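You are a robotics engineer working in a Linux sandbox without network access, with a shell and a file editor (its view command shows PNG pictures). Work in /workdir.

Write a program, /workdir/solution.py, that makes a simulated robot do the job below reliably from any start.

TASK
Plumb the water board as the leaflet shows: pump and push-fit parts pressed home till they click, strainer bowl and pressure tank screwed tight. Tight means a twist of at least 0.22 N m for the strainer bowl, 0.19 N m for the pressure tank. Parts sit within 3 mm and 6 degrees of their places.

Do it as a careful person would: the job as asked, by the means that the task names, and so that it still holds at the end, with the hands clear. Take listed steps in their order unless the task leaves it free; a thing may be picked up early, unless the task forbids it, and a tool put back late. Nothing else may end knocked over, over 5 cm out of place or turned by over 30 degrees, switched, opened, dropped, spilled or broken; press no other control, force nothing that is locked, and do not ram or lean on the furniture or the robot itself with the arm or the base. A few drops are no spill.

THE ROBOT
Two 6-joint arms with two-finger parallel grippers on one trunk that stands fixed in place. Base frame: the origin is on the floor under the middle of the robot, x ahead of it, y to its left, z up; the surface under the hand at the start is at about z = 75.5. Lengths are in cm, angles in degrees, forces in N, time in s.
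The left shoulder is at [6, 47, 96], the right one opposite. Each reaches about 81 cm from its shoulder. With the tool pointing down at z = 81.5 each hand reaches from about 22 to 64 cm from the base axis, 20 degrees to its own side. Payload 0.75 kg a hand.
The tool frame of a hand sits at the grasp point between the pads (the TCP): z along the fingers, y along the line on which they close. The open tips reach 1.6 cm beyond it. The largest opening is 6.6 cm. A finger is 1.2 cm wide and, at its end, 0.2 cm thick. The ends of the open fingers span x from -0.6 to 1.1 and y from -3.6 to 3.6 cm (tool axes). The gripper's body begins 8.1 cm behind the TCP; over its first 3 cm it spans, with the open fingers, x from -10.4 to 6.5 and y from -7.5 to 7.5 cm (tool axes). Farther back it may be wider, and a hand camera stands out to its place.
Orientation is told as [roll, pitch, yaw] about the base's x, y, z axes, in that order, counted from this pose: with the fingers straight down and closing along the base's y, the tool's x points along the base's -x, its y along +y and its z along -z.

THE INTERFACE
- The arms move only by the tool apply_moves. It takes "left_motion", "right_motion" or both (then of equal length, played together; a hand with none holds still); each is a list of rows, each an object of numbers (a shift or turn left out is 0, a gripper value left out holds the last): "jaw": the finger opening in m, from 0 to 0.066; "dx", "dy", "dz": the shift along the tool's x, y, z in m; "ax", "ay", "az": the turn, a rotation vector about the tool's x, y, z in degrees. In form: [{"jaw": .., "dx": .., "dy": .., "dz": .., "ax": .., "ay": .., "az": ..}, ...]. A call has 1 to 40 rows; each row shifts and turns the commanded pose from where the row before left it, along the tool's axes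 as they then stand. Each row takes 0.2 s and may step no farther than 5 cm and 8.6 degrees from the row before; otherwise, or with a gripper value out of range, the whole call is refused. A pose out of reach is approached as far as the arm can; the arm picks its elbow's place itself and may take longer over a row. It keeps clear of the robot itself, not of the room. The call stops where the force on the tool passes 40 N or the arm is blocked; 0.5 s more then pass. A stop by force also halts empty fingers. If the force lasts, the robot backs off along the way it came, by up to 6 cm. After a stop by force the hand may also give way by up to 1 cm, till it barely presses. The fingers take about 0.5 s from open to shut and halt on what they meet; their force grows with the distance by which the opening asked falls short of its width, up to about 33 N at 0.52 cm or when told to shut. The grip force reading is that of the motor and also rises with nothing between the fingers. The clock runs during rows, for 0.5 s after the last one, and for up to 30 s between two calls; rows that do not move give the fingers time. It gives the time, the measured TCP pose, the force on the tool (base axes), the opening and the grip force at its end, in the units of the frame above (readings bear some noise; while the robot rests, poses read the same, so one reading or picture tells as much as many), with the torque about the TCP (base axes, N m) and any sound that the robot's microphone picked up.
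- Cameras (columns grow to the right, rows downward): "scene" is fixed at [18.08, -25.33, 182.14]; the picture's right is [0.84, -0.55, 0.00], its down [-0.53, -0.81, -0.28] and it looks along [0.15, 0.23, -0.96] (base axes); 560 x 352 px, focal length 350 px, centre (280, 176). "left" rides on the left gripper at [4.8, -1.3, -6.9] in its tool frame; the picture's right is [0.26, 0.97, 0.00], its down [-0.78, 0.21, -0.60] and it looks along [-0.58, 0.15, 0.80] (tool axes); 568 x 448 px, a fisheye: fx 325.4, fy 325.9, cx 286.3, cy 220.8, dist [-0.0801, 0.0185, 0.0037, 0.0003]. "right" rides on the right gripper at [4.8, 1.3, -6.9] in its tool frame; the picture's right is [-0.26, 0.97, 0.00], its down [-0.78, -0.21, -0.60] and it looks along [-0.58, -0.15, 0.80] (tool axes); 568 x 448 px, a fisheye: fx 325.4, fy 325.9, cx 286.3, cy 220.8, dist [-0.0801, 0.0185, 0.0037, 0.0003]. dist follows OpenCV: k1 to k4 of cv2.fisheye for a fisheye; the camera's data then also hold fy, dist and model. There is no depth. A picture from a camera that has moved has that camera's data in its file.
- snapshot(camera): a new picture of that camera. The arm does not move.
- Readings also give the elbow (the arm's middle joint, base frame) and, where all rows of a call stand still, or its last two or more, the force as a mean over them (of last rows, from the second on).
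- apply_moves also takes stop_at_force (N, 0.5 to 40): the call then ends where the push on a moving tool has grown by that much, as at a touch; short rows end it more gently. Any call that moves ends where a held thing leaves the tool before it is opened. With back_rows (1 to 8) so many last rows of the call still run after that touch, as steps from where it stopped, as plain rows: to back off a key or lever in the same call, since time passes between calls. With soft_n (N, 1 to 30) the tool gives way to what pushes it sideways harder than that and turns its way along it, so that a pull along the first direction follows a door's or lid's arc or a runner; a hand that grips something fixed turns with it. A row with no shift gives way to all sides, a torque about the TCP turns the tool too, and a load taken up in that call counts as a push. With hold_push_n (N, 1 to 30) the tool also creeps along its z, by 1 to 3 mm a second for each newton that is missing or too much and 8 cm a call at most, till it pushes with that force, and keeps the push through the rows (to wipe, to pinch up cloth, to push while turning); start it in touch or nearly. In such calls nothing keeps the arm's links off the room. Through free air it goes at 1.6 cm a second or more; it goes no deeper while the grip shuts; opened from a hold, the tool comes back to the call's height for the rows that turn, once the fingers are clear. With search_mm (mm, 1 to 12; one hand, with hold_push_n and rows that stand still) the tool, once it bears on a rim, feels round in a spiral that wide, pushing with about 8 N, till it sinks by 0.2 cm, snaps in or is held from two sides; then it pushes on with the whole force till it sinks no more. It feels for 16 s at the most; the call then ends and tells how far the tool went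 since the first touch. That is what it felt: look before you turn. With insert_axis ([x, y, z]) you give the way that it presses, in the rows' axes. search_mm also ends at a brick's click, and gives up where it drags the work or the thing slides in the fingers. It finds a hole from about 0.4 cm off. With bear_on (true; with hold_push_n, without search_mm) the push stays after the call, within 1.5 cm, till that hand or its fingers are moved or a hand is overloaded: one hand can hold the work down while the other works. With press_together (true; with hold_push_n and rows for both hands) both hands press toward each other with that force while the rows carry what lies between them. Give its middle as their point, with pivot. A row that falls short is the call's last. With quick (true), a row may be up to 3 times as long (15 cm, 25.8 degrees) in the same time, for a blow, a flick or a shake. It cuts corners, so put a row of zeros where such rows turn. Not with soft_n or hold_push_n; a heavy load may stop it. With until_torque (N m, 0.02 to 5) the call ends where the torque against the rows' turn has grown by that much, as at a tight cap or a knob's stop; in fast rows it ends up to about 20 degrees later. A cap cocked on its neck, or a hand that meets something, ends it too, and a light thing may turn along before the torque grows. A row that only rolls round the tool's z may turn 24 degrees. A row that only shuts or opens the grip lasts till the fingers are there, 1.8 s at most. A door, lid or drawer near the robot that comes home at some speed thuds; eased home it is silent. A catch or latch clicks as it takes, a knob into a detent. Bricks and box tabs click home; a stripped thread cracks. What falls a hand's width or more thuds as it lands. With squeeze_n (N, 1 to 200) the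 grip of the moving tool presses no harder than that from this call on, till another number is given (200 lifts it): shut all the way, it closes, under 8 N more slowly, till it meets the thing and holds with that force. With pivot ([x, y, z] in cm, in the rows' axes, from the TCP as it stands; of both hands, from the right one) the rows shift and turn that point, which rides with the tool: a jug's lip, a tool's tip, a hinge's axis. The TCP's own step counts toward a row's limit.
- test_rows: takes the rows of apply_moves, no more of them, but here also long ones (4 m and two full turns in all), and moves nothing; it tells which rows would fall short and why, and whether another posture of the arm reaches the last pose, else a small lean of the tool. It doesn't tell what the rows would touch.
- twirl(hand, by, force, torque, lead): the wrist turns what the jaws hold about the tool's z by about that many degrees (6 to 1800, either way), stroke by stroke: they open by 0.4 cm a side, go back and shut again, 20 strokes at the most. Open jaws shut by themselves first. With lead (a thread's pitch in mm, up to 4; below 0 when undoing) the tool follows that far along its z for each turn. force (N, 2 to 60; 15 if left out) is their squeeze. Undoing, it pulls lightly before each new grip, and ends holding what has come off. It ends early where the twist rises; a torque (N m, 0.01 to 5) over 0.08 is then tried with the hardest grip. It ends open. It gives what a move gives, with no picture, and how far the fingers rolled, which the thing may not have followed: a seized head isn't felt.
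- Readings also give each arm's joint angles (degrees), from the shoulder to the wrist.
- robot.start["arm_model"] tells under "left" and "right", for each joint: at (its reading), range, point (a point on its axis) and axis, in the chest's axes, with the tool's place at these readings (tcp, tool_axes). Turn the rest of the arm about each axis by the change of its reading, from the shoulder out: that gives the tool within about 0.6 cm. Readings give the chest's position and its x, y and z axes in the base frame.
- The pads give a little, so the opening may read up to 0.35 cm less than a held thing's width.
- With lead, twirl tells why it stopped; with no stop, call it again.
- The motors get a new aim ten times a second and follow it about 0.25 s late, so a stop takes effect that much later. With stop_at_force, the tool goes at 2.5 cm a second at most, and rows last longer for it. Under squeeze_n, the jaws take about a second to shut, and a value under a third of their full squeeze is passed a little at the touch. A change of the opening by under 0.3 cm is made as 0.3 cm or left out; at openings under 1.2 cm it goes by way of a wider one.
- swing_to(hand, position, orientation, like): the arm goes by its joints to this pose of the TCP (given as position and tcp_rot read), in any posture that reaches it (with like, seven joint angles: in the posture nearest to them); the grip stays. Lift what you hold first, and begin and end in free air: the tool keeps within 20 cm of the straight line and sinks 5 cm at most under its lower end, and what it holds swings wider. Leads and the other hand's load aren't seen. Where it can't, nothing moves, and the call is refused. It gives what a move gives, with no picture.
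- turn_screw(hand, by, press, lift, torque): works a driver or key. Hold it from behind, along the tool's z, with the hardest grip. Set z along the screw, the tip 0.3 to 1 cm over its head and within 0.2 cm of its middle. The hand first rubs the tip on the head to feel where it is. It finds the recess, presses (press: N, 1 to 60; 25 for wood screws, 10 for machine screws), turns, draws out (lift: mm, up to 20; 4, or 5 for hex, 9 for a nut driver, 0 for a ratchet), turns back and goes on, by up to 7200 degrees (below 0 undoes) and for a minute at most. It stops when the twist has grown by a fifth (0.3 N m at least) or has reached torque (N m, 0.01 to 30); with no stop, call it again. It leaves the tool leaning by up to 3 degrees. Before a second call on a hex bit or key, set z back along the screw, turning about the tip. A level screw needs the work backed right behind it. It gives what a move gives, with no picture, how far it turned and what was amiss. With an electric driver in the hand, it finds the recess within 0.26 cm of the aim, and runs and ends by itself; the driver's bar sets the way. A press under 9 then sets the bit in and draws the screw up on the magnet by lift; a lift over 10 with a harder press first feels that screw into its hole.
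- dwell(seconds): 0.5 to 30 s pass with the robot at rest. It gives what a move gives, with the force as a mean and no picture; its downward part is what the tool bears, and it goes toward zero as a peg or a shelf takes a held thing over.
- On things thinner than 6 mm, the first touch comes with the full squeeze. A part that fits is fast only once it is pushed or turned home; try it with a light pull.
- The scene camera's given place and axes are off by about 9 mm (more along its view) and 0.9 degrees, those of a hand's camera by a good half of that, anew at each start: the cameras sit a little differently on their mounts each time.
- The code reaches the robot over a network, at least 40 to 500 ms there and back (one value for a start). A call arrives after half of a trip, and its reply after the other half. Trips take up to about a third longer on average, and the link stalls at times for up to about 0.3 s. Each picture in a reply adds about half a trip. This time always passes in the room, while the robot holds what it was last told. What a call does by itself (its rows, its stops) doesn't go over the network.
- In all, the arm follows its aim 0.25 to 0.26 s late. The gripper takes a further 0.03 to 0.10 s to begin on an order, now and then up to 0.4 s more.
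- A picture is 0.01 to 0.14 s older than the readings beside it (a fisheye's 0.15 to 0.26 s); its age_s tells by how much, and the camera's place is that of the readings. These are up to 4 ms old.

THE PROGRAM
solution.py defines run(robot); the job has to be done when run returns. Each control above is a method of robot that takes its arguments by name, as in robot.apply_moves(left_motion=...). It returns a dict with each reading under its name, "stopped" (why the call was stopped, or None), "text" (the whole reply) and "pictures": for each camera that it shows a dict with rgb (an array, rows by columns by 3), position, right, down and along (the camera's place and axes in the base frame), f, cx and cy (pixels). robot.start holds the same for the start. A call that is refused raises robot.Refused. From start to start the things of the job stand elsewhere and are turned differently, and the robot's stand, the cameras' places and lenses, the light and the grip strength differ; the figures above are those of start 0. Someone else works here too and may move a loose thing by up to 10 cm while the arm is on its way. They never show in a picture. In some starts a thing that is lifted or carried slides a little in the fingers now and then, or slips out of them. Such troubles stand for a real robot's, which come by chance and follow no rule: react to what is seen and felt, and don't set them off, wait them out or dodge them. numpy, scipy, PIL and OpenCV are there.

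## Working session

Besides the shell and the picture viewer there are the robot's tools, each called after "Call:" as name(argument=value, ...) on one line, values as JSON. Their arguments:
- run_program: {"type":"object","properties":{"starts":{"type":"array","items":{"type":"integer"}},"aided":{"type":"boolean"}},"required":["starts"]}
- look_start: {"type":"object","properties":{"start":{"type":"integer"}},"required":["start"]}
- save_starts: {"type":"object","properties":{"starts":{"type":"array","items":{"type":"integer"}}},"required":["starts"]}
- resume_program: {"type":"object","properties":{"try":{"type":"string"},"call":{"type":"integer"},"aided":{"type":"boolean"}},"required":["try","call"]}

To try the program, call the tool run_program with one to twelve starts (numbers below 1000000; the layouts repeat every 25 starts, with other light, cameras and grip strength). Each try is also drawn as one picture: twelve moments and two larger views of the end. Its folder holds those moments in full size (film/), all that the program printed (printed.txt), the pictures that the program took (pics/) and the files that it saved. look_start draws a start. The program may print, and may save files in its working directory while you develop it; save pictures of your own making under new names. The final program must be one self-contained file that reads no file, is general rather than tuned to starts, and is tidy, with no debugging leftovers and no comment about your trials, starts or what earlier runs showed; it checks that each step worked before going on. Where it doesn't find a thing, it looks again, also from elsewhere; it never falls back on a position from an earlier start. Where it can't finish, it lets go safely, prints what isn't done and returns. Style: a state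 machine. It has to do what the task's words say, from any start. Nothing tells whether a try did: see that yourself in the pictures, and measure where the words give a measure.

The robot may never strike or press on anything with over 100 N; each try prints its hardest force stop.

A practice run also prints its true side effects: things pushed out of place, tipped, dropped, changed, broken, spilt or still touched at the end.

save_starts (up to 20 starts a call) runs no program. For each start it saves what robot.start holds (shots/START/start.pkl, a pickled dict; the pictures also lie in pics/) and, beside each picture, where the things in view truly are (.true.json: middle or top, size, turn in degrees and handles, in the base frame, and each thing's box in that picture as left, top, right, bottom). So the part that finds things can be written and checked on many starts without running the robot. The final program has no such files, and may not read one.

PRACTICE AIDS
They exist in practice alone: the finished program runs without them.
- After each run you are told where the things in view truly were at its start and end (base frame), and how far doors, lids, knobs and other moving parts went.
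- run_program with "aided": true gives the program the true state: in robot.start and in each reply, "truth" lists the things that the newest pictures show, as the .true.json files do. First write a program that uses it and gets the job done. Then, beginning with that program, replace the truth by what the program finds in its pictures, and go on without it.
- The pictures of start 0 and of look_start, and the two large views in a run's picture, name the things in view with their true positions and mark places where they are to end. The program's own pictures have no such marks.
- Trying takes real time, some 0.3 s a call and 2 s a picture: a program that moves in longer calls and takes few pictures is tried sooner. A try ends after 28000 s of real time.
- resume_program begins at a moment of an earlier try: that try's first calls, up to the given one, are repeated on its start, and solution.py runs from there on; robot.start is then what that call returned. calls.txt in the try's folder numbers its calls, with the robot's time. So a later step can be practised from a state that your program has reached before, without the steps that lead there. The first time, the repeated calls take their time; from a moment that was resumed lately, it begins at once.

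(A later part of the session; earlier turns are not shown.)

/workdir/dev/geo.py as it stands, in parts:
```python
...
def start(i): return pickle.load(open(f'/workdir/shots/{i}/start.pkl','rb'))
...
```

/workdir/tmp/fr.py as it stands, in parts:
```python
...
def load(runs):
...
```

```bash
cd /workdir && cat src/70_job.py | tail -n +331
```

```text
    def dip(self):
        """Tries the part at its seat's mouth.

        After a miss it aims a little to the side on which the part went down, and later farther round each time.
        """
        arm, part, rig, count = self.arm, self.part, self.rig, max(self.dips - 2, 0)
        lowest = np.clip(part.pose[:2, 2], -0.07, 0.07) * (self.dips > 0)
        self.draw_out()
        if self.dips == DIPS:
            raise Trouble(f'the {part.name} does not go in')
        self.hover(part.depth + 1.1, twice=self.dips > 0 or part.broad)
        self.dips += 1
        self.beside = lowest + 0.09 * np.sqrt(count) * turn(Z, 137.5 * count + 90 * part.setbacks)[:2, 0]
        mouth, arc = self.over(part.depth), unit(arm.arc(part.position))
        rig.line(arm, shift(-0.55 * arc) @ mouth, 0.08)
        rig.settle(arm, shift(-0.4 * arc) @ mouth, self.foot, arc)
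        self.show(f'over {self.dips}')
        rig.sink(arm, self.foot, self.height() - part.depth + 0.2)
        self.show('touch')
        return self.enter

    def enter(self):
        """Leans on the part till all its lower end is in the seat's mouth. A broad one may tip in the fingers."""
        arm, part = self.arm, self.part
        for force in (3, 6, 6):
            self.rig.bear(arm, self.over(self.height() - 0.1), force, self.foot)
            self.show('dipped')
            if self.has_clicked():
                return self.press
            if norm(self.aside()) > 0.6:
                break
            if part.broad and self.height() < part.depth - part.sink:
                seen = self.measure(0.5)
                self.show('seen')
                if not seen and self.dips < 3 or angle(part.pose[:3, 2], Z) > 4:
                    break
            if carry(part.pose, part.sole)[:, 2].max() < self.seat[2, 3] + part.depth - part.sink:
                return {'push': self.press, 'set': self.settle_in, 'screw': self.start_thread}[part.joint]
        return self.dip

    def show(self, tag):
        trace(tag, h=self.height(), xy=self.aside(), tilt=offset(self.seat, self.part.pose)[:3], F=self.arm.force,
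              T=self.arm.torque, w=self.arm.width, s=self.rig.heard)

    # -- fixing it

    def pushes(self):
        """Forces and tilts to try in turn: ever harder, then rocking a part that may be wedged, then hardest."""
        for force in (9, 16, 22, 28):
            yield force, np.eye(4)
        centre = self.seat[:3, 3] + self.part.depth / 2 * Z
        for way in (0, 180, 90, 270, 45, 225):
            tilt = turn_about(centre, turn(Z, way)[:3, 0], 2 if self.part.broad else 3.5)
            yield from ((6, tilt), (27, tilt))
        for force in (6, 35, 42, 50):
            yield force, np.eye(4)

    def press(self):
        """Pushes till the part clicks. After a force stop only a brisk push gets farther."""
        arm, part, rig, halted = self.arm, self.part, self.rig, False
        part.entered = False
        rig.park(rig.other(arm))
        for force, tilt in self.pushes():
            if self.has_clicked() or self.height() < -0.8 or norm(self.aside()) > 0.8:
                break
            try:
                rig.bear(arm, tilt @ self.over(min(self.height() - 0.1, 0.3)), force, self.foot,
                         1.0 if halted and force > 30 else 0.15)
            except Halted:
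                halted = True
                trace('halted')
            self.show(f'F{force}')
        rig.bear(arm, arm.tool, 0, self.foot, 0.4)
        if not self.has_clicked():
            raise Trouble(f'the {part.name} did not click')
        return self.done

    def drop(self):
        """Centres a ring just over its neck, where the fingers can't follow, and lets it fall."""
        for height in (1.2, 0.6):
            self.hover(self.part.depth + height)
        self.rig.settle(self.arm, self.over(self.part.depth), self.foot, tries=7)
        self.show('in')
        return self.release

    def settle_in(self):
        """Lowers a part that only rests in its seat. One that has tipped on the rim would topple if let go."""
        self.rig.creep(self.arm, self.over(0.1), self.foot, -Z, 0.4)
        self.show('in')
        self.measure(0.6, twice=self.dips > 1)
        self.show('seen in')
        return self.release if self.is_in() else self.dip

    def release(self):
        """Lets go, and looks whether the part lies in its seat."""
        arm, part = self.arm, self.part
        self.let_go(arm)
        share = self.eyes.spot_seated(part, self.eyes.both_views(arm), self.seat)
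        self.show('rests')
        if share < part.faint:
            raise Lost(f'the {part.name} does not lie in its seat')
        return self.judge

    def judge(self):
        """Goes on with a part that was seen lying free in its seat, or askew on it."""
        if self.is_in():
            return self.regrip if self.part.joint in ('push', 'screw') else self.done
        self.part.leans = True
        return self.again

    def swing_to(self, spin, **options):
        """Turns the hand round the seat's axis to the spin, which counts from the grip's own."""
        arm, centre = self.arm, self.seat[:3, 3]
        spins = np.linspace(self.spin(), spin, int(abs(spin - self.spin()) / 8) + 2)[1:]
        hold = shift(0, 0, arm.tool[2, 3] - self.hold[2, 3]) @ self.hold if arm.load else self.hold
        self.rig.move(arm, arm.solve(turn_about(centre, Z, spins) @ hold), **options)

    def spin(self):
        middle = sum(self.swing) / 2
        return middle + wrap(heading((self.arm.tool @ inverse(self.hold))[:3, 0]) - middle)

    def stroke(self, spin, pace):
        """Turns the part towards the spin; tells whether its twist stopped the hand."""
        start = self.spin()
        try:
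            self.swing_to(spin, pace=pace, push=3, until_torque=TWIST)
            return False
        except Twisted:
            return True
        finally:
            self.part.turned += start - self.spin()
            self.show(f'turned {self.part.turned:.0f}')

    def start_thread(self):
        """Turns the part in a little, and tries with a light pull whether its thread has caught."""
        arm, part, rig = self.arm, self.part, self.rig
        rig.park(rig.other(arm))
        self.hold = self.over(0.4)
        self.swing = self.planner.swing_range(arm, self.hold, self.seat[:3, 3])
        trace('swing', *map(int, self.swing))
        part.entered = True
        self.stroke(max(self.swing[0], -120), 0.6)
        before = self.height()
        rig.bear(arm, arm.tool, -np.clip(0.8 / arm.softness(part.position, Z), 4, 9), self.foot)
        self.show('pulled')
        if self.height() - before < 0.3:
            return self.screw
        part.entered, part.turned = False, 0
        self.draw_out()
        rig.line(arm, shift(0, 0, part.depth + 1.3 - self.height()) @ arm.tool, 0.1)
        self.swing_to(0)
        return self.dip

    def screw(self):
        """Turns the part stroke by stroke, till it stops the hand and proves tight."""
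        part, proofs, limit = self.part, 0, self.part.turned + 2000
        idle = 0.1 + 0.4 * norm(self.hold[:2, 2])
        while proofs < (1 if part.turned > THREAD else 3):
            if part.turned > limit:
                raise Trouble(f'the {part.name} does not get tight')
            if self.spin() - self.swing[0] < 25:
                self.wind_back()
            late = part.turned + self.spin() - self.swing[0] > THREAD
            stopped = self.stroke(self.swing[0], 0.5 if late else 1.0)
            if not stopped and not late:
                idle = max(idle, self.arm.torque[2])
            proofs = proofs + 1 if stopped and self.is_tight(idle) else 0
        return self.done

    def is_tight(self, idle):
        """Turns on in short steps with a new grip; tells whether the twist rises well over that of idle turning."""
        self.wind_back(max(self.swing[0] + 30 - self.spin(), 5))
        for _ in range(4):
            self.swing_to(self.spin() - 7, pace=0.4, push=3)
            self.part.turned += 7
            self.show(f'tried {idle:.2f}')
            if self.arm.torque[2] > idle + TWIST:
                return True
        return False

    def wind_back(self, by=360):
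        """Opens the fingers, turns them back and takes hold again."""
        arm, part, rig = self.arm, self.part, self.rig
        rig.bear(arm, arm.tool, 0, self.foot, 0.3)
        arm.load, part.pose = None, shift(0, 0, 0.4) @ self.seat
        rig.grip(arm, min(arm.handle.diameter + 1.1, OPEN))
        spin = min(self.spin() + by, self.swing[1])
        self.swing_to(spin, pace=2.5 if self.hold[2, 2] < -0.97 else 1.0)
        rig.settle(arm, turn_about(self.seat[:3, 3], Z, spin) @ self.hold, within=0.12, tries=2)
        rig.grip(arm, *part.pinch)
        if not part.holds(arm.width, arm.handle):
            raise Lost(f'the {part.name} has left its thread')
        arm.load, arm.grip = part, inverse(part.pose) @ arm.tool

    def regrip(self):
        """Takes a new hold of a part that stands in its seat's mouth or on its thread."""
        part = self.part
        part.pose = shift(0, 0, np.clip(self.height(), 0, part.depth)) @ self.seat
        part.entered, part.leans = True, False
        costs = {arm: self.planner.pick_costs(arm, part, part.pose, part.grips) + fixing
                 for arm, fixing in Outlook(self.planner, part).fixing.items()}
        arm = min(costs, key=lambda arm: costs[arm].min())
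        index = costs[arm].argmin()
        if np.isinf(costs[arm][index]):
            raise NoWay(f'the {part.name} is out of reach in its seat')
        self.take(arm, part.grips.poses[index], part.grips.handles[index])
        self.beside = self.aside()
        return self.start_thread if part.joint == 'screw' else self.press

    def done(self):
        self.part.fitted, self.part.pose = True, self.seat
        if self.arm.load:
            self.let_go(self.arm)
        return self.choose

    # -- setbacks and the end

    def holding(self):
        """The arm that still has the part between its fingers, if any."""
        for arm in self.rig.arms:
            if arm.load:
                self.rig.grip(arm, *self.part.pinch)
                if self.part.holds(arm.width, arm.handle):
                    return arm
                arm.load = None
        return None

    def withdraw(self, arm):
        """Frees an empty hand that may be touching something."""
        if self.rig.room(arm) < 1.5:
            with contextlib.suppress(Trouble):
                self.let_go(arm)

    def recover(self):
        """Goes on with the part if it is still in hand; else frees the hands and looks for it."""
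        part, rig = self.part, self.rig
        if self.has_clicked() and not part.fitted:
            return self.done
        part.entered &= not isinstance(self.trouble, Lost)
        holder = None if part.entered or part.fitted else self.holding()
        for arm in rig.arms:
            arm.trim = np.zeros(6)
            if arm is not holder:
                arm.load = None
                self.withdraw(arm)
                with contextlib.suppress(NoWay):
                    rig.park(arm)
        if not holder:
            return self.choose if part.fitted or part.entered else self.locate
        self.arm = holder
        if self.is_at_seat() and -0.8 < self.height() < part.depth - part.sink and part.setbacks % 3:
            return self.look_again
        return self.lift if rig.room(holder) < 2 else self.inspect

    def look_again(self):
        """Measures a part that is part way in. One that is stuck deep in its socket gets a new grip there."""
        part = self.part
        if self.measure(0.8, twice=True) and self.is_in() and part.joint == 'push' and self.height() < part.depth / 2:
            part.entered = True
            self.let_go(self.arm)
            return self.regrip
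        return self.enter

    def finish(self):
        """Lays down what is still in hand, and takes the hands away."""
        part = self.part
        with contextlib.suppress(Trouble):
            self.arm = None if part.entered or part.fitted else self.holding()
            if self.arm:
                self.lift()
                way = self.planner.resting_place(self.arm, self.arm.grip, self.arm.width, Outlook(self.planner, part))
                self.lay(way.place if way.kind else self.source)
        for arm in self.rig.arms:
            if not arm.load or part.entered:
                self.withdraw(arm)
        for arm in sorted(self.rig.arms, key=lambda arm: arm is self.arm):
            with contextlib.suppress(Trouble):
                self.rig.park(arm)


def run(robot):
    job = Job(robot)
    state = job.survey
    while state:
        state = job.step(state)
    waiting = [part.name for part in job.parts if not part.fitted]
    print(f"Not done: {', '.join(waiting)} ({job.trouble})." if waiting else 'The water board is plumbed.')
```

```bash
cd /workdir && cat src/30_parts.py src/35_jobs.py
```

```text
# ---------------------------------------------------------------- the things of the job

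WOOD, PALE_WOOD, PLY_EDGE, HOLE = (195, 150, 95), (235, 200, 130), (150, 115, 60), (95, 70, 40)
BROWN, WHITE, PAPER = (98, 72, 58), (222, 212, 196), (185, 172, 152)
GREY, DARK_GREY, BLACK, BORE = (150, 147, 138), (85, 82, 75), (40, 37, 33), (80, 70, 58)
SKY, AZURE, BRASS, YELLOW = (80, 130, 180), (58, 100, 155), (150, 98, 22), (230, 195, 60)
CLEAR, VEIL, MESH, RUBBER, STEEL = (180, 162, 125), (141, 137, 125), (125, 100, 72), (222, 80, 50), (170, 158, 138)
PAINTS = {'blue': (52, 70, 122), 'red': (160, 44, 30), 'green': (58, 100, 43)}

TABLE, BOARD_TOP, RACK_TOP = 74.0, 75.5, 76.2
MANIFOLD_X, PORT_TOP = 7.5, 4.0
PORTS = {'blue': 17.0, 'red': 11.8, 'green': 6.6, 'link': 1.0, 'gauge': -4.2, 'tank': -11.5, 'stop': -17.8}
CRADLE, STRAINER, OUTLET = (-4.5, -3.5), (-7.0, 16.0), (-9.0, 10.0)


def hexagon(x, y, z0, z1, radius, colour, cap=None):
    corners = np.radians(np.arange(0, 360, 60))
    return Hull([(x + radius * np.cos(t), y + radius * np.sin(t), z) for t in corners for z in (z0, z1)], colour, cap)


def patch(x, y, z, half_x, half_y, colour):
    return box((x - half_x, x + half_x), (y - half_y, y + half_y), (z - 0.3, z + 0.01), colour)


def socket(x, y, foot, top, colour, collet=SKY):
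    """An upright push-fit socket with its coloured collet."""
    return [upright(x, y, foot, top - 0.04, 1.09, colour, rims=(0, 1), trust=0.5),
            upright(x, y, top - 0.3, top, 0.96, collet, rims=(0, 1), trust=2),
            upright(x, y, top - 0.1, top + 0.01, 0.6, min(colour, BORE), rims=(0, 1), trust=2)]


def board_shape():
    x, (cx, cy), (sx, sy) = MANIFOLD_X, CRADLE, STRAINER
    solids = [box((-12.5, 12.5), (-20.5, 20.5), (-1.5, 0), PLY_EDGE, BROWN, trust=0.3),
              Rod((x, -19.3, 1.3), (x, 18.8, 1.3), 1.1, WHITE, trust=0.5),
              hexagon(x, PORTS['tank'], 3.0, 4.08, 1.44, (150, 90, 15), (250, 200, 90)),
              hexagon(x, PORTS['tank'], 3.8, 4.09, 0.89, (90, 50, 10)),
              upright(x, PORTS['tank'], 1.3, 3.0, 1.15, (120, 75, 15), rims=(0, 0), trust=0.5),
              upright(sx, sy, 0, 2.22, 2.7, BLACK, (48, 45, 40)),
              upright(sx, sy, 2.22, 3.48, 1.92, BLACK, (52, 49, 44), rims=(0, 1)),
              upright(sx, sy, 3.4, 3.49, 1.38, (28, 26, 24), rims=(0, 1)),
              Rod((sx, sy, 1.3), (*OUTLET, 1.3), 0.75, BLACK, rims=(0, 0), trust=0.3),
              Rod((sx, sy, 1.3), (sx, sy + 4.4, 1.3), 0.8, BLACK, trust=0)]
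    solids += socket(*OUTLET, 0, PORT_TOP, BLACK)
    for name, y in PORTS.items():
        if name != 'tank':
            solids += socket(x, y, 1.3, PORT_TOP, WHITE)
    for y in (14.4, 3.8, -7.8):
        solids += [Rod((x, y - 0.5, 1.3), (x, y + 0.5, 1.3), 1.17, (115, 112, 105)),
                   box((x - 2, x + 2), (y - 0.5, y + 0.5), (0, 0.25), DARK_GREY, trust=0)]
    for k in (-1, 1):
        solids += [box((cx + k * 2.41, cx + k * 3.01), (cy - 6.62, cy + 6.62), (0, 0.8), DARK_GREY, GREY),
                   box((cx - 3.01, cx + 3.01), (cy + k * 6.02, cy + k * 6.62), (0, 0.8), DARK_GREY, GREY),
                   patch(cx + k, -7.5, 0.02, 0.41, 0.41, (210, 140, 30))]
        solids += [upright(k * 11.3, y, 0, 0.1, 0.4, (200, 195, 185), rims=(0, 1)) for y in (-19.3, 19.3)]
    return Shape(solids, 0.4)


def stand_shape(half_x, half_y, holes, extras=()):
    """A parts board with its square holes."""
    plate = box((-half_x, half_x), (-half_y, half_y), (TABLE - RACK_TOP, 0), (190, 155, 90), PALE_WOOD, trust=0.5)
    return Shape([plate, *extras] + [patch(x, y, 0, half, half, HOLE) for x, y, half in holes], 0.4)


def rack_shape():
    holes = [(-4.5, -5.5, 1.24), (-4.5, 6, 0.64), (-11.5, -4.5, 0.64)] + [(3.5, y, 0.64) for y in (-5.2, 0, 5.2)]
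    extras = [box((-7.5, -1.5), (0.1, 0.9), (0, 0.8), WOOD, trust=0), upright(-4.5, 0.5, 0.8, 1.6, 0.4, WOOD, trust=0)]
    return stand_shape(15.5, 8.5, holes, extras)


def holder_shape():
    return stand_shape(9.5, 8, [(-6, 4.5, 0.65), (-6, -4.5, 0.65), (-0.5, 4.5, 0.65), (7, 4.5, 0.65), (4, -4, 0.84)])


def leaflet_shape():
    return Shape([Hull([(x, y, z) for y in (-21, 21) for x, z in ((0, 0), (14, 26.5), (19.3, 0))], PAPER)], 1.0)


def wall_shape():
    """The corner of the room that juts into the table, in the board's frame."""
    return Shape([box((26.7, 70), (-100, -40.6), (-1.5, 120), PAPER, trust=-1)])


def pump_shape():
    head = [(k * (2.58 - inset), y, z) for k in (-1, 1) for inset, z in ((0, 1.2), (0, 5.95), (0.45, 6.4))
            for y in (2.0 + inset, 7.07 - inset)]
    return Shape([box((-2.33, 2.33), (-5.9, 5.9), (0, 0.8), BLACK, trust=0.5),
                  Rod((0, -7.0, 3.68), (0, 2.0, 3.68), 2.44, BLACK),
                  Rod((0, -7.5, 3.68), (0, -7.0, 3.68), 2.14, GREY, trust=0.5),
                  Rod((0, 7.07, 3.68), (0, 8.0, 3.68), 1.4, BLACK, trust=0.5),
                  Hull(head, AZURE, trust=0.4), patch(0, 4.57, 6.4, 0.81, 1.81, WHITE),
                  Rod((-4.5, 4.5, 1.7), (4.5, 4.5, 1.7), 0.8, BLACK, trust=0),
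                  *socket(-4.5, 4.5, 1.0, 3.96, BLACK), *socket(4.5, 4.5, 1.0, 3.96, BLACK)])


def link_shape(span, colour):
    solids = [Rod((0, -span / 2, 4.05), (0, span / 2, 4.05), 0.58, colour, rims=(0, 0))]
    for k in (-1, 1):
        y = k * span / 2
        solids += [upright(0, y, 0, 1.73, 0.58, colour, rims=(1, 0)), upright(0, y, 1.73, 4.8, 1.03, WHITE),
                   Rod((0, y, 4.05), (0, y - k * 2.26, 4.05), 1.03, WHITE, rims=(0, 1)),
                   upright(0, y, 4.8, 5.1, 1.03, WHITE, end_radius=0.75, rims=(0, 1), trust=0.5)]
    return Shape(solids, 0.25)


def tank_shape():
    return Shape([upright(0, 0, 0, 1.06, 0.78, BRASS, rims=(1, 0)), upright(0, 0, 1.06, 1.84, 1.37, BRASS, trust=0.1),
                  upright(0, 0, 1.84, 3.33, 1.1, AZURE, end_radius=2.79, trust=0.5),
                  upright(0, 0, 3.33, 5.77, 2.79, AZURE, rims=(0, 0)), upright(0, 0, 5.77, 8.81, 2.79, WHITE),
                  upright(0, 0, 8.81, 10.49, 2.79, AZURE, rims=(0, 1)),
                  upright(0, 0, 10.49, 11.06, 2.79, AZURE, end_radius=2.52, rims=(0, 1), trust=0.5),
                  upright(0, 0, 11.06, 12.3, 2.52, AZURE, end_radius=0.6, rims=(0, 0), trust=0.5),
                  upright(0, 0, 12.3, 13.4, 0.42, BLACK)])


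def gauge_shape():
    return Shape([upright(0, 0, 0, 0.15, 0.45, BRASS, end_radius=0.58, rims=(1, 0)),
                  upright(0, 0, 0.15, 1.9, 0.58, BRASS, rims=(0, 0), trust=2),
                  upright(0, 0, 1.9, 2.5, 0.85, BRASS, trust=0.1),
                  upright(0, 0, 2.5, 2.7, 1.9, STEEL, end_radius=2.1, rims=(0, 1), trust=0.2),
                  upright(0, 0, 2.7, 4.55, 2.1, STEEL, rims=(0, 1), trust=0.2),
                  upright(0, 0, 4.55, 4.69, 2.1, STEEL, end_radius=1.95, rims=(0, 0), trust=0.2),
                  upright(0, 0, 4.6, 4.71, 1.9, (235, 228, 215), rims=(0, 1))], 0.25)


def stop_shape():
    return Shape([upright(0, 0, 0, 1.73, 0.59, YELLOW, rims=(1, 0)), upright(0, 0, 1.73, 3.15, 0.9, YELLOW),
                  upright(0, 0, 3.15, 3.3, 0.9, YELLOW, end_radius=0.72, rims=(0, 1))], 0.15)


def screen_shape():
    return Shape([upright(0, 0, 0, 0.22, 1.2, (160, 140, 115), trust=0.2),
                  upright(0, 0, 0.22, 3.78, 1.1, MESH, rims=(0, 0), trust=0.5), upright(0, 0, 3.78, 4, 1.2, WHITE),
                  upright(0, 0, 3.9, 4.01, 0.91, (110, 90, 68), rims=(0, 1))], 0.2)


def ring_shape():
    points = [(2.32 * np.cos(t), 2.32 * np.sin(t), 0.2) for t in np.radians(np.arange(0, 361, 18))]
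    return Shape([Rod(a, b, 0.2, RUBBER, rims=(0, 0)) for a, b in zip(points, points[1:])], 0.35)


def bowl_shape():
    return Shape([upright(0, 0, 0, 1.6, 2.56, CLEAR), upright(0, 0, 1.6, 4.3, 2.35, CLEAR),
                  upright(0, 0, 4.3, 4.8, 2.35, CLEAR, end_radius=1.9, rims=(0, 1))], clear=True)


def riser_shape(colour):
    return Shape([upright(0, 0, 0, 6.2, 0.59, colour),
                  upright(0, 0, 6.1, 6.21, 0.42, tuple(0.27 * c for c in colour), rims=(0, 1))], 0.2)


def valve_shape(colour):
    return Shape([*socket(0, 0, 0, 5.59, WHITE, tuple(0.8 * c + 50 for c in colour)),
                  Rod((0, 0, 2.85), (-1.7, 0, 2.85), 0.72, colour, rims=(0, 0), trust=0.5),
                  Rod((-1.97, -1.4, 2.85), (-1.97, 1.4, 2.85), 0.38, colour)], 0.2)
# ---------------------------------------------------------------- parts, their grips and their seats

PAD = np.array([0.4, 0.0, 0.9])          # the middle of the finger pads, in the tool frame
LEANS, SPINS = np.arange(0, 181, 10), np.arange(0, 360, 10)

FIX, PASS, SHIFT = range(3)              # what a grip is good for at best: fixing a part, handing it over, or moving it
ASKEW, ENDWISE = (-30, 30), (75, 105)


class Handle(typing.NamedTuple):
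    """A round stretch of a part where it may be gripped.

    bite is how far the fingertips pass its middle, and play how much wider they open. In a tight
    spot the grip may slide along it, and close at a slant in the given range. With a radius it is
    the wall of a ring round the axis. With a rise the hand comes down to it more steeply than it points.
    """

    middle: tuple
    axis: np.ndarray
    diameter: float
    bite: float = 0.7
    cost: float = 0
    use: int = FIX
    slide: float = 0
    slant: tuple = (-4, 4)
    play: float = 1.4
    radius: float = 0
    rise: float = 0

    @property
    def opening(self):
        return min(self.diameter + self.play, OPEN)


def grip_poses(handle, spin, lean, roll, bite, slide=0, slant=0, shove=0):
    """Poses of the tool in the part's frame.

    shove is how far off their middle the pads take it. Each number may be an array.
    """
    def along(axis, lengths):
        return translations(np.atleast_1d(lengths)[:, None] * axis)

    return (frame(handle.axis, across(handle.axis)[0], handle.middle) @ along(Z, slide) @ turn(Z, spin)
            @ shift(handle.radius * Y) @ turn(X, slant) @ turn(Y, 180 - lean) @ turn(Z, roll)
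            @ along(X, shove - PAD[0]) @ along(Z, bite - FINGERTIP))


class Part(Body):
    """A loose part.

    seat is its place in the board's frame, depth how far it sinks into that place, and joint how it
    is fixed there; once it has sunk in by sink, it stays there by itself. folds tells how often it
    looks the same in a full turn about its z; 0 means round. faint is the share of its edges that
    shows at least, and top_heavy how far its centre of mass lies over its middle.
    """

    def __init__(self, name, shape, seat, depth, joint, handles, folds=0, pinch=(0, 200), weight=0.2, two_ended=False,
                 faint=0.4, sink=0.5, push=24, top_heavy=0):
        super().__init__(name, shape)
        self.seat, self.depth, self.joint, self.handles = seat, depth, joint, handles
        self.folds, self.pinch, self.weight, self.two_ended = folds, pinch, weight, two_ended
        self.faint, self.sink, self.push, self.top_heavy = faint, sink, push * (joint == 'push'), top_heavy
        self.leans, self.entered, self.fitted = False, False, False
        self.turned, self.setbacks, self.bar = 0, 0, faint

    def grips(self):
        """The grips that close squarely on the middle of a handle, with the spins about it side by side."""
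        kinds = [(h, lean, roll) for h in self.handles if h.use != SHIFT for lean in LEANS for roll in (0, 180)]
        return Grips(self, np.concatenate([grip_poses(h, SPINS, lean, roll, h.bite) for h, lean, roll in kinds]),
                     [h for h, _, _ in kinds for _ in SPINS], 1 if self.folds else len(SPINS))

    @property
    def sole(self):
        """Points round the part's lower end."""
        return self.shape.marks[self.shape.marks[:, 2] < 0.1]

    @property
    def broad(self):
        return np.ptp(self.sole, axis=0).max() > 6

    def holds(self, width, handle):
        """Whether fingers that stop at this width have the handle between them."""
        return max(0.4 * handle.diameter, self.pinch[0] + 0.05) < width < handle.diameter + 0.4


class Grips:
    """Ways to hold a part, as tool poses in its frame. Runs of stride grips differ by a spin that doesn't show."""

    def __init__(self, part, poses, handles, stride=1):
        self.poses, self.handles, self.stride = poses, handles, stride
        self.widths, self.openings, self.costs, self.uses, self.rises = np.array(
            [(h.diameter, h.opening, h.cost, h.use, h.rise) for h in handles], float).reshape(-1, 5).T
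        for width, opening in set(zip(self.widths, self.openings)):
            chosen = np.flatnonzero((self.widths == width) & (self.openings == opening))
            for jaw, back in ((width + 0.3, 0), (opening, 0), (opening, 1.5), (opening, 3)):
                balls = placed(self.poses[chosen[::stride]] @ shift(0, 0, -back), hand_balls(jaw))
                gaps = part.shape.distance(balls[..., :3].reshape(-1, 3), 4.0).reshape(balls.shape[:2]) - balls[..., 3]
                self.costs[chosen[np.repeat(gaps.min(1), stride) < 0]] = np.inf

    def beside(self, grip, width, wanted=True):
        """The cost of each grip for a second hand, while a first one holds the part with this grip."""
        costs = np.full(len(self.costs), np.inf)
        first = placed(grip, np.vstack([hand_balls(width), finger_balls(width + 1)]))
        for second in np.unique(self.widths):
            chosen = np.flatnonzero(np.isfinite(self.costs) & (self.widths == second) & wanted
                                    & (angle(self.poses[:, :3, 2], grip[:3, 2]) > 45))
            for part in np.array_split(chosen, len(chosen) // 100 + 1):
                balls = placed(self.poses[part], np.vstack([hand_balls(second), finger_balls(second + 1.4)]))
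                costs[part] = tightness(ball_gaps(balls, first) - 0.15) * 2
        return costs


def make_parts():
    """The parts in the leaflet's order."""
    def port(name, z):
        return shift(MANIFOLD_X, PORTS[name], z)

    def link(name, span, colour, seat):
        handles = [Handle((0, 0, 4.05), Y, 1.16, 0.9, slide=span / 2 - 2.9, slant=ASKEW)]
        for y in (-span / 2, span / 2):
            handles += [Handle((0, y, 3.2), Z, 2.06, 0.7, 1, PASS, 1.0, (-15, 15)),
                        Handle((0, y, 0.7), Z, 1.16, 0.7, 1, PASS, 0.3, ASKEW),
                        Handle((0, y - np.sign(y), 4.05), Y, 2.06, 0.7, 1, SHIFT, 0.8, (-15, 15))]
        return Part(name, link_shape(span, colour), seat, 1.7, 'push', handles, folds=2)

    stem = PORT_TOP - 1.72
    parts = [
        Part('pump', pump_shape(), shift(*CRADLE, 0), 0.8, 'push',
             [Handle((0, 0.2, 3.68), Y, 4.88, 1.2, slide=0.5), Handle((0, -4.5, 3.68), Y, 4.88, 1.2, 8, SHIFT, 2)],
             folds=1, weight=5.5, faint=0.28, sink=0.12, push=38),
        Part('ring', ring_shape(), shift(*STRAINER, 2.22), 1.7, 'drop',
             [Handle((0, 0, 0.2), Z, 0.4, bite, cost, radius=2.32) for bite, cost in ((0.45, 0), (0.14, 6))],
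             pinch=(0, 12), two_ended=True, sink=1.25),
        Part('screen', screen_shape(), shift(*STRAINER, 2.6), 0.9, 'set',
             [Handle((0, 0, 3.2), Z, 2.3, slide=0.4), Handle((0, 0, 0.8), Z, 2.3, 0.7, 1, PASS, 0.4),
              Handle((0, 0, 2), Z, 4.0, 0.7, 2, SHIFT, 0, ENDWISE)], pinch=(0, 8), two_ended=True, sink=0.45),
        Part('bowl', bowl_shape(), shift(*STRAINER, 2.5), 1.0, 'screw', [Handle((0, 0, 3.2), Z, 4.7, 1.0, slide=0.5)],
             pinch=(3.6, 200), faint=0.3, sink=-0.2),
        link('short link', 7.5, BLACK, shift(MANIFOLD_X - 3.75, PORTS['link'], stem) @ turn(Z, 90)),
        link('long link', 9.0, PAINTS['blue'], shift(OUTLET[0], OUTLET[1] - 4.5, stem)),
        Part('tank', tank_shape(), port('tank', 3.03), 1.05, 'screw',
             [Handle((0, 0, z), Z, 5.58, 1.2, cost, slide=0.7) for z, cost in ((9.3, 0.5), (7.0, 0), (4.5, 1))]
             + [Handle((0, 0, 0.45), Z, 1.56, 0.9, 8, SHIFT, 0.15, (-10, 10)),
                Handle((0, 0, 12.95), Z, 0.84, 0.9, 9, SHIFT, 0, (-10, 10))], weight=2.2, sink=0.2),
        Part('stop', stop_shape(), port('stop', stem), 1.7, 'push',
             [Handle((0, 0, 2.85), Z, 1.8, 0.45, slant=(-15, 15)),
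              Handle((0, 0, 0.55), Z, 1.18, 0.5, 1, PASS, 0.2, ASKEW),
              Handle((0, 0, 1.65), Z, 3.3, 0.55, 2, SHIFT, 0, ENDWISE)], faint=0.33),
        Part('gauge', gauge_shape(), port('gauge', stem), 1.7, 'push',
             [Handle((0, 0, 3.8), Z, 4.2, 0.8, slide=0.3), Handle((0, 0, 0.8), Z, 1.16, 0.7, 1, PASS, 0.3)],
             weight=0.6, faint=0.3, top_heavy=1.1)]
    parts += [Part(f'{colour} riser', riser_shape(PAINTS[colour]), port(colour, stem), 1.7, 'push',
                   [Handle((0, 0, 4.6), Z, 1.18, 0.9, slide=0.8), Handle((0, 0, 3.4), Z, 1.18, 0.9, 0.5, slant=ASKEW),
                    Handle((0, 0, 1.4), Z, 1.18, 0.9, 0.5, PASS, 0.8)], two_ended=True)
              for colour in ('green', 'red', 'blue')]
    parts += [Part(f'{colour} valve', valve_shape(PAINTS[colour]), port(colour, stem + 4.5), 1.7, 'push',
                   [Handle((0, 0, 4.5), Z, 2.16, 0.8, slide=0.4), Handle((0, 0, 1.1), Z, 2.16, 0.7, 1, PASS, 0.4)],
                   folds=1, faint=0.3)
              for colour in ('green', 'red', 'blue')]
    return parts
```

```bash
cd /workdir && cat src/55_rig.py; python3 - <<'E'
import pickle,glob
f=sorted(glob.glob('shots/*/start.pkl'))[0]
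s=pickle.load(open(f,'rb'))
print(f); 
import pprint; pprint.pprint(s['arm_model']['left'],width=200)
E
```

```text
# ---------------------------------------------------------------- moving among things

HOME = np.array([10, -25, 115, 0, 70, 0], float)
TRUNK = np.array([15.0, 82.0])           # the upper front edge of the robot's body: x and z


class Trouble(Exception):
    """A step can't go on as planned."""


class Halted(Trouble):
    """The robot has cut a move short."""


class NoWay(Trouble):
    """There is no clear way to a place."""


class Twisted(Halted):
    """A turning hand has met the torque at which it was to stop."""


def ball_gaps(balls, others):
    """The smallest gap between each set of balls and one other set."""
    gaps = cdist(balls[..., :3].reshape(-1, 3), others[:, :3]) - others[:, 3]
    return (gaps.min(1).reshape(balls.shape[:-1]) - balls[..., 3]).min(-1)


class Rig:
    """Both arms, the things around them, and the moves that keep clear of those."""

    def __init__(self, robot):
        self.robot = robot
        self.left, self.right = self.arms = [Arm(side, robot.start) for side in ('left', 'right')]
        self.bodies = []
        self.heard = ''

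    def other(self, arm):
        return self.right if arm is self.left else self.left

    # -- clearance

    @contextlib.contextmanager
    def minding(self, space):
        """Keeps the arms out of a space in which things may stand unseen."""
        self.bodies.append(space)
        try:
            yield
        finally:
            self.bodies.remove(space)

    def gaps(self, balls, skip=(), within=3.0):
        """The smallest gap between each set of balls and the trunk, the table or the things on it."""
        flat = balls.reshape(-1, 4)
        trunk = norm(np.maximum(flat[:, [0, 2]] - TRUNK, 0)) - 3.5
        gaps = np.minimum(np.minimum(flat[:, 2] - TABLE, trunk) - flat[:, 3], within)
        for body in self.bodies:
            if body.pose is not None and body not in skip:
                near = np.flatnonzero(norm(flat[:, :3] - body.middle) - flat[:, 3] < body.shape.reach + gaps)
                if len(near):
                    gaps[near] = body.distance(flat[near, :3], gaps[near] + flat[near, 3]) - flat[near, 3]
        return gaps.reshape(balls.shape[:-1]).min(-1)

    def clearance(self, arm, postures, width, skip=()):
        """The gap between an arm with its load and everything else, at each of a stack of postures."""
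        balls, other = arm.balls(postures, width), self.other(arm)
        if arm.load:
            marks = np.c_[carry(inverse(arm.grip), arm.load.shape.marks), np.zeros(len(arm.load.shape.marks))]
            balls = np.concatenate([balls, placed(arm.forward(postures), marks)], -2)
        gaps = self.gaps(balls, [arm.load, *skip])
        return gaps if other in skip else np.minimum(gaps, ball_gaps(balls, other.balls(other.joints, other.width)))

    def room(self, arm):
        """The same where the arm is now."""
        return self.clearance(arm, arm.joints[None], arm.width)[0]

    # -- calls

    def play(self, arm, rows, **options):
        """Plays the rows; raises Trouble if the robot stops short."""
        for first in range(0, len(rows), 40):
            reply = self.robot.apply_moves(**{f'{arm.side}_motion': rows[first:first + 40]}, **options)
            self.hear(arm, reply)
            if any('dx' in row for row in rows) and any('out of reach' in key for key in reply):
                arm.guess_aim()
                raise Halted(f'the {arm.side} arm fell short')

    def hear(self, arm, reply):
        self.heard += reply.get('heard') or ''
        for each in self.arms:
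            each.read(reply)
        if reason := reply['stopped']:
            for each in self.arms:
                each.guess_aim()
            raise (Twisted if 'torque' in reason else Halted)(f'the {arm.side} arm {reason}')

    def fix_aim(self, arm):
        """Tells the arm its aim outright if that is in doubt and there is room, as rows only ever shift it."""
        if arm.aim_known and (np.abs(arm.strain) < arm.play + 1.2)[:3].all() or self.room(arm) < 1:
            return
        aim = arm.joints + arm.lag(arm.joints)
        tool = arm.nominal(aim)
        angles = Rotation.from_matrix(tool[:3, :3] @ FINGERS_DOWN).as_euler('xyz', degrees=True)
        with contextlib.suppress(self.robot.Refused):
            reply = self.robot.swing_to(hand=arm.side, position=tool[:3, 3].tolist(), orientation=angles.tolist(),
                                        like=np.insert(arm.joints, 2, 0).tolist())
            self.hear(arm, reply)
            arm.aim, arm.aim_known = aim, True

    def move(self, arm, postures, pace=1.0, jaw=None, push=0, **options):
        """Moves through the postures, leading each joint by what its friction holds back, and pushing down so hard."""
        aims, here, lead = [], arm.joints, np.clip(arm.strain, -arm.play, arm.play)
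        for posture in postures:
            extra = arm.give(posture, -push * Z, arm.nominal(posture)[:3, 3])
            way = posture - here + extra
            wanted = np.where(np.abs(way) > 0.03, arm.play * np.sign(way), lead)
            if pace < 0.5 and np.abs(wanted - lead).max() > 0.6:
                aims.append(here + arm.lag(here) + 0.15 * lead + 0.85 * wanted)
            aims.append(posture + arm.lag(posture) + wanted + extra)
            here, lead = posture, wanted
        rows, before = arm.rows_to(aims, pace), arm.joints
        if jaw is not None:
            rows[max(len(rows) // 2, len(rows) - 4)]['jaw'] = jaw / 100
        self.play(arm, rows + [{}] * (pace > 0.1), **options, **({'quick': True} if pace > 1 else {}))
        return np.sign(lead) * ((arm.joints - before) * np.sign(lead) > 0.15)

    def line(self, arm, goal, pace=0.2):
        """Moves the tool straight to the goal."""
        start, step = arm.tool, offset(arm.tool, goal)
        count = int(np.ceil(max(norm(step[3:]) / 2.5, norm(step[:3]) / 8, 0.1)))
        postures = arm.solve(np.array([nudged(start, step * (k + 1) / count) for k in range(count)]))
        if arm.slack(postures).min() < -4:
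            raise NoWay('a straight move is out of reach')
        self.move(arm, postures, pace)

    def nudge(self, arm, goal, point, axis, pace=0.08):
        """One small step that brings a point of the hand to where the goal has it; tells which joints slid.

        The shoulder is slow to reverse, so it keeps its way where a slight tilt or a slight miss
        along the axis allows it.
        """
        at = carry(arm.tool, point)
        miss = np.r_[offset(arm.tool, goal)[:3], carry(goal, point) - at]
        weights = np.zeros((6, 6))
        weights[:3, :3] = np.eye(3) / 0.6
        weights[3:, 3:] = np.eye(3) / 0.03 - np.outer(axis, axis) * (1 / 0.03 - 1 / 0.12)
        matrix, options = weights @ arm.jacobian(arm.joints, at), []
        for free in ([0, 1, 2, 3, 4, 5], [0, 2, 3, 4, 5]):
            step = np.zeros(6)
            step[free] = np.linalg.lstsq(np.vstack([matrix[:, free], np.eye(len(free)) / 3]),
                                         np.r_[weights @ miss, np.zeros(len(free))], rcond=None)[0]
            options.append((norm(matrix @ step - weights @ miss) ** 2 + 5 * (step[1] * arm.strain[1] < 0), step))
        return self.move(arm, [arm.joints + min(options, key=lambda option: option[0])[1]], pace)

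    def settle(self, arm, goal, point=PAD, axis=Z, within=0.06, tries=5):
        """Nudges the hand in free air till the point is at its goal, above all across the axis."""
        for _ in range(tries):
            miss = carry(goal, point) - carry(arm.tool, point)
            trace('settle', miss=miss, tilt=apart(arm.tool, goal)[1], strain=arm.strain, trim=arm.trim)
            if norm(np.cross(miss, axis)) < within and abs(miss @ axis) < 0.25 and apart(arm.tool, goal)[1] < 1.2:
                return
            slid = self.nudge(arm, goal, point, axis)
            miss = carry(goal, point) - carry(arm.tool, point)
            if norm(miss - 0.5 * max(miss[2], 0) * Z) > 1.1:
                raise Trouble(f'something is in the way of the {arm.side} arm')
            arm.learn(slid)

    def creep(self, arm, goal, point, axis, stride, pace=0.08):
        """Advances along the axis to the goal in short steps that keep the course; False if something is in the way."""
        def left():
            return (carry(goal, point) - carry(arm.tool, point)) @ axis

        mark, lag = left(), max(6 * arm.softness(carry(arm.tool, point), axis), 0.25)
        while left() > 0.15:
            mark = max(mark - stride if mark > 1.3 * stride else min(mark - 0.15, 0), left() - max(stride, 1.2 * lag))
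            slid = self.nudge(arm, shift(-mark * axis) @ goal, point, axis, pace)
            trace('creep', mark=mark, miss=carry(shift(-mark * axis) @ goal, point) - carry(arm.tool, point), F=arm.force, lag=lag)
            if left() > mark + lag or (axis[2] < -0.9 and arm.force[2] > 11 and left() > mark + 0.1):
                return False
            if left() < mark + 0.15:
                arm.learn(slid)
        return True

    def sink(self, arm, point, by):
        """Lowers a point of the hand by so much, or till it touches.

        Only the shoulder moves: the other joints would do so in jerks.
        """
        level, aim = carry(arm.tool, point)[2] - by, arm.aim - arm.strain
        aim[1] += arm.play[1]
        while arm.strain[1] < arm.play[1] + 0.6 and (at := carry(arm.tool, point))[2] > level:
            aim = aim + SHOULDER * min((level - at[2]) / arm.arc(at)[2] + 0.05, 0.3)
            self.play(arm, arm.rows_to([aim], 0.08) + [{}])
            trace('sink', left=carry(arm.tool, point)[2] - level, strain=arm.strain)

    def grip(self, arm, jaw, squeeze=200):
        """Works the fingers, and waits till they are at rest."""
        for _ in range(8):
            before = arm.width
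            self.play(arm, [{'jaw': jaw / 100}] + [{}] * (1 if squeeze > 8 else 4), squeeze_n=squeeze)
            if squeeze > 8 or abs(arm.width - before) < 0.04:
                return

    def bear(self, arm, goal, force, point, pace=0.12):
        """Aims at the goal, and so far beyond it that the point of the hand pushes down with the force."""
        posture = arm.solve(goal)
        push = arm.give(posture, -force * Z, carry(goal, point))
        lead = arm.play * np.clip((posture - arm.joints + push) / 0.1, -1, 1)
        self.play(arm, arm.rows_to([posture + arm.lag(posture) + lead + push], pace) + [{}])

    # -- routes

    def travel(self, arm, goal, jaw=None):
        """Goes to the posture by a clear route, after the other arm has made way if need be."""
        other, ends = self.other(arm), arm.joints + np.linspace(0.2, 1, 9)[:, None] * (goal - arm.joints)
        if not other.load and ball_gaps(arm.balls(ends, OPEN), other.balls(other.joints, other.width)).min() < 2:
            self.park(other)
        self.go(arm, goal, jaw)

    def go(self, arm, goal, jaw=None):
        """Takes a roomy route if there is one, by way of the arm's home if need be; else a narrow one slowly."""
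        self.fix_aim(arm)
        width, brisk = max(arm.width, jaw or 0), 1.0 if not arm.load else 0.4 if arm.handle.use == SHIFT else 0.8
        for margin, pace in ((2.5, brisk), (1.5, 0.45), (0.7, 0.25)):
            for stops in ([arm.joints, goal], [arm.joints, HOME, goal]):
                legs = [self.route(arm, np.array(ends), width, margin) for ends in zip(stops, stops[1:])]
                if all(leg is not None for leg in legs):
                    self.move(arm, np.vstack(legs), min(pace, brisk), jaw)
                    return self.fix_aim(arm)
        raise NoWay(f'no clear route for the {arm.side} arm')

    @staticmethod
    def waypoints(arm, ends):
        """Postures behind, above and round both ends of a route, and over the way between them."""
        random, lifts = np.random.default_rng(0), np.array([(0, -1, 0, 0, 0.5, 0), (0, -1.5, 1, 0, 0.3, 0)])
        backs = translations(np.outer((3, 6, 10, 16), -Z))
        found = [arm.solve(tool @ backs) for tool in arm.forward(ends)]
        found += [ends + size * lift for size in (4, 8, 14, 22, 32) for lift in lifts]
        found += [ends + random.normal(size=(2, 6)) * 5 + random.uniform(0, 12) * lifts[1] for _ in range(14)]
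        found += [ends.mean(0) + random.normal(size=(12, 6)) * 15 + 35 * lifts[1]]
        found += [arm.solve(shift(0, 0, height) @ arm.forward(np.linspace(*ends, 5)[1:-1])) for height in (6, 11)]
        return np.clip(np.vstack(found), *JOINT_LIMITS)

    def route(self, arm, ends, width, margin):
        """The shortest way between two postures that keeps the margin, except near its ends.

        A load is kept low, so that it doesn't fall far if it slips.
        """
        tips, room = arm.forward(ends)[:, :3, 3], self.clearance(arm, ends, width)

        def clear(postures):
            away = norm(arm.forward(postures)[:, None, :3, 3] - tips)
            wanted = np.minimum((np.minimum(room, 0.6 * margin) - 0.15 + 0.06 * margin * away).min(1), margin)
            return self.clearance(arm, postures, width) >= wanted

        @functools.cache
        def passable(first, last):
            shares = np.linspace(0, 1, int(np.ceil(lengths[first, last] / 2)) + 2)[1:-1, None]
            return clear(nodes[first] + shares * (nodes[last] - nodes[first])).all()

        nodes = self.waypoints(arm, ends)
        nodes = np.vstack([ends, nodes[clear(nodes)]])
        heights = np.maximum(arm.forward(nodes)[:, 2, 3] - max(*tips[:, 2], TABLE + 17), 0) * bool(arm.load)
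        lengths = np.abs(nodes - nodes[:, None]) @ (1.2, 1.2, 0.9, 0.3, 0.4, 0.2) + 2 + heights + heights[:, None]
        for _ in range(150):
            onward, path = dijkstra(lengths, indices=1, return_predecessors=True)[1], [0]
            if onward[0] < 0:
                break
            while path[-1] != 1:
                path.append(onward[path[-1]])
            blocked = next((edge for edge in zip(path, path[1:]) if not passable(*edge)), None)
            if not blocked:
                return nodes[path[1:]]
            lengths[blocked] = lengths[blocked[::-1]] = np.inf
        return None

    @staticmethod
    def is_parked(arm):
        return np.abs(arm.joints - HOME)[:3].max() < 5

    def park(self, arm):
        """Draws the arm up and out of the other's way."""
        if not self.is_parked(arm):
            self.go(arm, HOME)
shots/0/start.pkl
{'at': [24.04, -12.75, 0.0, 97.73, -0.01, 95.53, 23.98],
 'axis': [[0.0, 0.0, -1.0], [0.4074, 0.9132, 0.0], [0.0, 0.0, 0.0], [0.4074, 0.9132, 0.0], [-0.9097, 0.4059, -0.0875], [0.4074, 0.9133, 0.0003], [0.008, -0.0039, 1.0]],
 'point': [[6.0, 47.0, -4.8], [6.0, 47.0, 0.0], [6.0, 47.0, 0.0], [5.26, 47.33, 30.57], [23.45, 39.21, 32.32], [32.55, 35.16, 33.2], [32.46, 35.2, 22.73]],
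 'range': [[-175.0, 175.0], [-104.0, 70.0], [0.0, 0.0], [2.0, 178.0], [-175.0, 175.0], [-105.0, 126.0], [-175.0, 175.0]],
 'slides': [False, False, False, False, False, False, False],
 'tcp': [32.4, 35.23, 13.23],
 'tool_axes': [[-1.0, 0.0002, 0.0072], [0.0002, 1.0, 0.0039], [-0.0072, 0.0039, -1.0]]}
```

```bash
cd /workdir && cat dev/exp_full.py; echo ------; cat dev/build.py; echo ------; cat dev/ed.py; echo ------; cat tmp/pg.py; echo -----; ls dev tmp/sv | tr '\n' ' '; cat src/05_trace.py; wc -l runs/054_start614/calls.txt runs/054_start618/calls.txt runs/052_start410/calls.txt; tail -3 runs/054_start614/calls.txt | cut -c1-200; ls runs/054_start614
```

```text
from wrap import *
import wrap as W, traceback
class J(Job):
    def step(self,state):
        try: nxt=Job.step(self,state)
        except Exception as e:
            trace('CRASH',traceback.format_exc()[-500:].replace('\n',' | ')); self.trouble=Trouble('crash'); self.part.setbacks+=3
            if state==self.finish or self.board.pose is None: return None
            nxt=self.recover if self.part.setbacks<=S.PATIENCE else self.finish
        if nxt==self.finish and not all(p.fitted for p in self.parts) and self.board.pose is not None:
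            part=self.part; trace('SKIP',part.name,truth_of(self,part.name.split()[-1]))
            try: self.finish()
            except Exception: trace('CRASH',traceback.format_exc()[-500:].replace('\n',' | '))
            if any(a.load for a in self.rig.arms): return None
            part.fitted=True
            if part.pose is None or part.middle[2]>88: part.pose=shift(0,200,0)
            for p in self.parts:
                if part.name=='pump' and 'link' in p.name or p.name==part.name.replace('riser','valve'): p.fitted=True; p.pose=p.pose if p.pose is not None else shift(0,200,0)
            return self.choose
        return nxt
S.print=lambda *a:None
def run(robot):
    job,state=begin(robot,J); state=getattr(job,state)
    while state:
        W.enter(job,state); state=job.step(state)
------
import glob,sys,os,ast
def text(): return '\n\n'.join(open(f).read().rstrip('\n')+'\n' for f in sorted(glob.glob('/workdir/src/*.py')))
def tidy():
    src='\n\n'.join(open(f).read().rstrip('\n')+'\n' for f in sorted(glob.glob('/workdir/src/*.py')) if '05_trace' not in f)
    lines=src.split('\n'); drop=set()
    for node in ast.walk(ast.parse(src)):
        if isinstance(node,ast.Expr) and isinstance(node.value,ast.Call):
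            f=node.value.func
            if isinstance(f,ast.Name) and f.id=='trace' or isinstance(f,ast.Attribute) and f.attr=='show':
                drop|=set(range(node.lineno-1,node.end_lineno))
        if isinstance(node,ast.FunctionDef) and node.name=='show':
            drop|=set(range(node.lineno-1,node.end_lineno+1))
    out='\n'.join(l for k,l in enumerate(lines) if k not in drop)
    tree=ast.parse(out)
    # unused locals
    for fn in ast.walk(tree):
        if isinstance(fn,ast.FunctionDef):
            st={n.id for n in ast.walk(fn) if isinstance(n,ast.Name) and isinstance(n.ctx,ast.Store)}|{a.arg for a in fn.args.args}
            ld={n.id for n in ast.walk(fn) if isinstance(n,ast.Name) and isinstance(n.ctx,ast.Load)}
            if un:=st-ld-{'_','self'}: print('unused',fn.name,un)
    names={n.id for n in ast.walk(tree) if isinstance(n,ast.Name) and isinstance(n.ctx,ast.Load)}|{n.attr for n in ast.walk(tree) if isinstance(n,ast.Attribute) and isinstance(n.ctx,ast.Load)}
    defs={n.name for n in ast.walk(tree) if isinstance(n,(ast.FunctionDef,ast.ClassDef))}|{n.attr for n in ast.walk(tree) if isinstance(n,ast.Attribute) and isinstance(n.ctx,ast.Store)}|{t.id for n in tree.body if isinstance(n,ast.Assign) for t in ast.walk(n) if isinstance(t,ast.Name)}
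    print('never used:',sorted(defs-names-{'run','__init__','__len__'}))
    print(len(out.split('\n')),'lines; longest',max(map(len,out.split('\n'))))
    return out
if __name__=='__main__': open(sys.argv[1] if len(sys.argv)>1 else '/workdir/solution.py','w').write(tidy())
------
def sub(path,old,new,count=1):
    p='/workdir/src/'+path.replace('.py','')+'.py' if not path.startswith('/') else path
    s=open(p).read()
    assert old in s,(path,old)
    assert count!=1 or s.count(old)==1,(path,s.count(old),old)
    open(p,'w').write(s.replace(old,new))
def between(path,first,last,new):
    """replace from the start of first up to (not including) last"""
    p='/workdir/src/'+path.replace('.py','')+'.py' if not path.startswith('/') else path
    s=open(p).read(); i=s.index(first); j=s.index(last,i+1) if last else len(s)
    open(p,'w').write(s[:i]+new+s[j:])
------
import sys; sys.path.insert(0,'tmp')
from us import *
name=sys.argv[1]
for s in map(int,sys.argv[2:]):
    job,views=pickle.load(open(f'tmp/sv/{s}.pkl','rb')); p=[p for p in job.parts if p.name==name][0]; job.part=p
    for a in job.rig.arms: a.joints=HOME.copy()
    a,g,h=job.planner.pick_for(p); w=job.planner.way_on(a,g,h,Outlook(job.planner,p))
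    q0=a.solve(p.pose@g); q=a.solve(w.place@g) if w.kind=='fix' else None
    print(s,a.side[0],w.kind,'pick elbow',q0[2].round(),'lean',angle(g[:3,2],-Z).round(),None if q is None else q.round().astype(int).tolist(),flush=True)
-----
dev: P.json S.py __pycache__ build.py dims.py ed.py exp.py exp1.py exp2.py exp3.py exp_full.py geo.py lib0.py models.py tru.py wrap.py  tmp/sv: 0.pkl 1.pkl 10.pkl 100.pkl 101.pkl 102.pkl 103.pkl 104.pkl 105.pkl 106.pkl 107.pkl 108.pkl 109.pkl 11.pkl 111.pkl 12.pkl 123.pkl 13.pkl 14.pkl 15.pkl 16.pkl 17.pkl 18.pkl 19.pkl 2.pkl 20.pkl 200.pkl 201.pkl 202.pkl 203.pkl 204.pkl 205.pkl 206.pkl 207.pkl 208.pkl 209.pkl 21.pkl 210.pkl 211.pkl 22.pkl 24.pkl 3.pkl 4.pkl 5.pkl 6.pkl 7.pkl 8.pkl 9.pkl def trace(*words, **things):
    pass
  344 runs/054_start614/calls.txt
  605 runs/054_start618/calls.txt
  256 runs/052_start410/calls.txt
 1205 total
342 754.5 s apply_moves
343 754.6 s snapshot
344 764.4 s apply_moves
calls.txt
film
film.png
pics
printed.txt
solution.py
```

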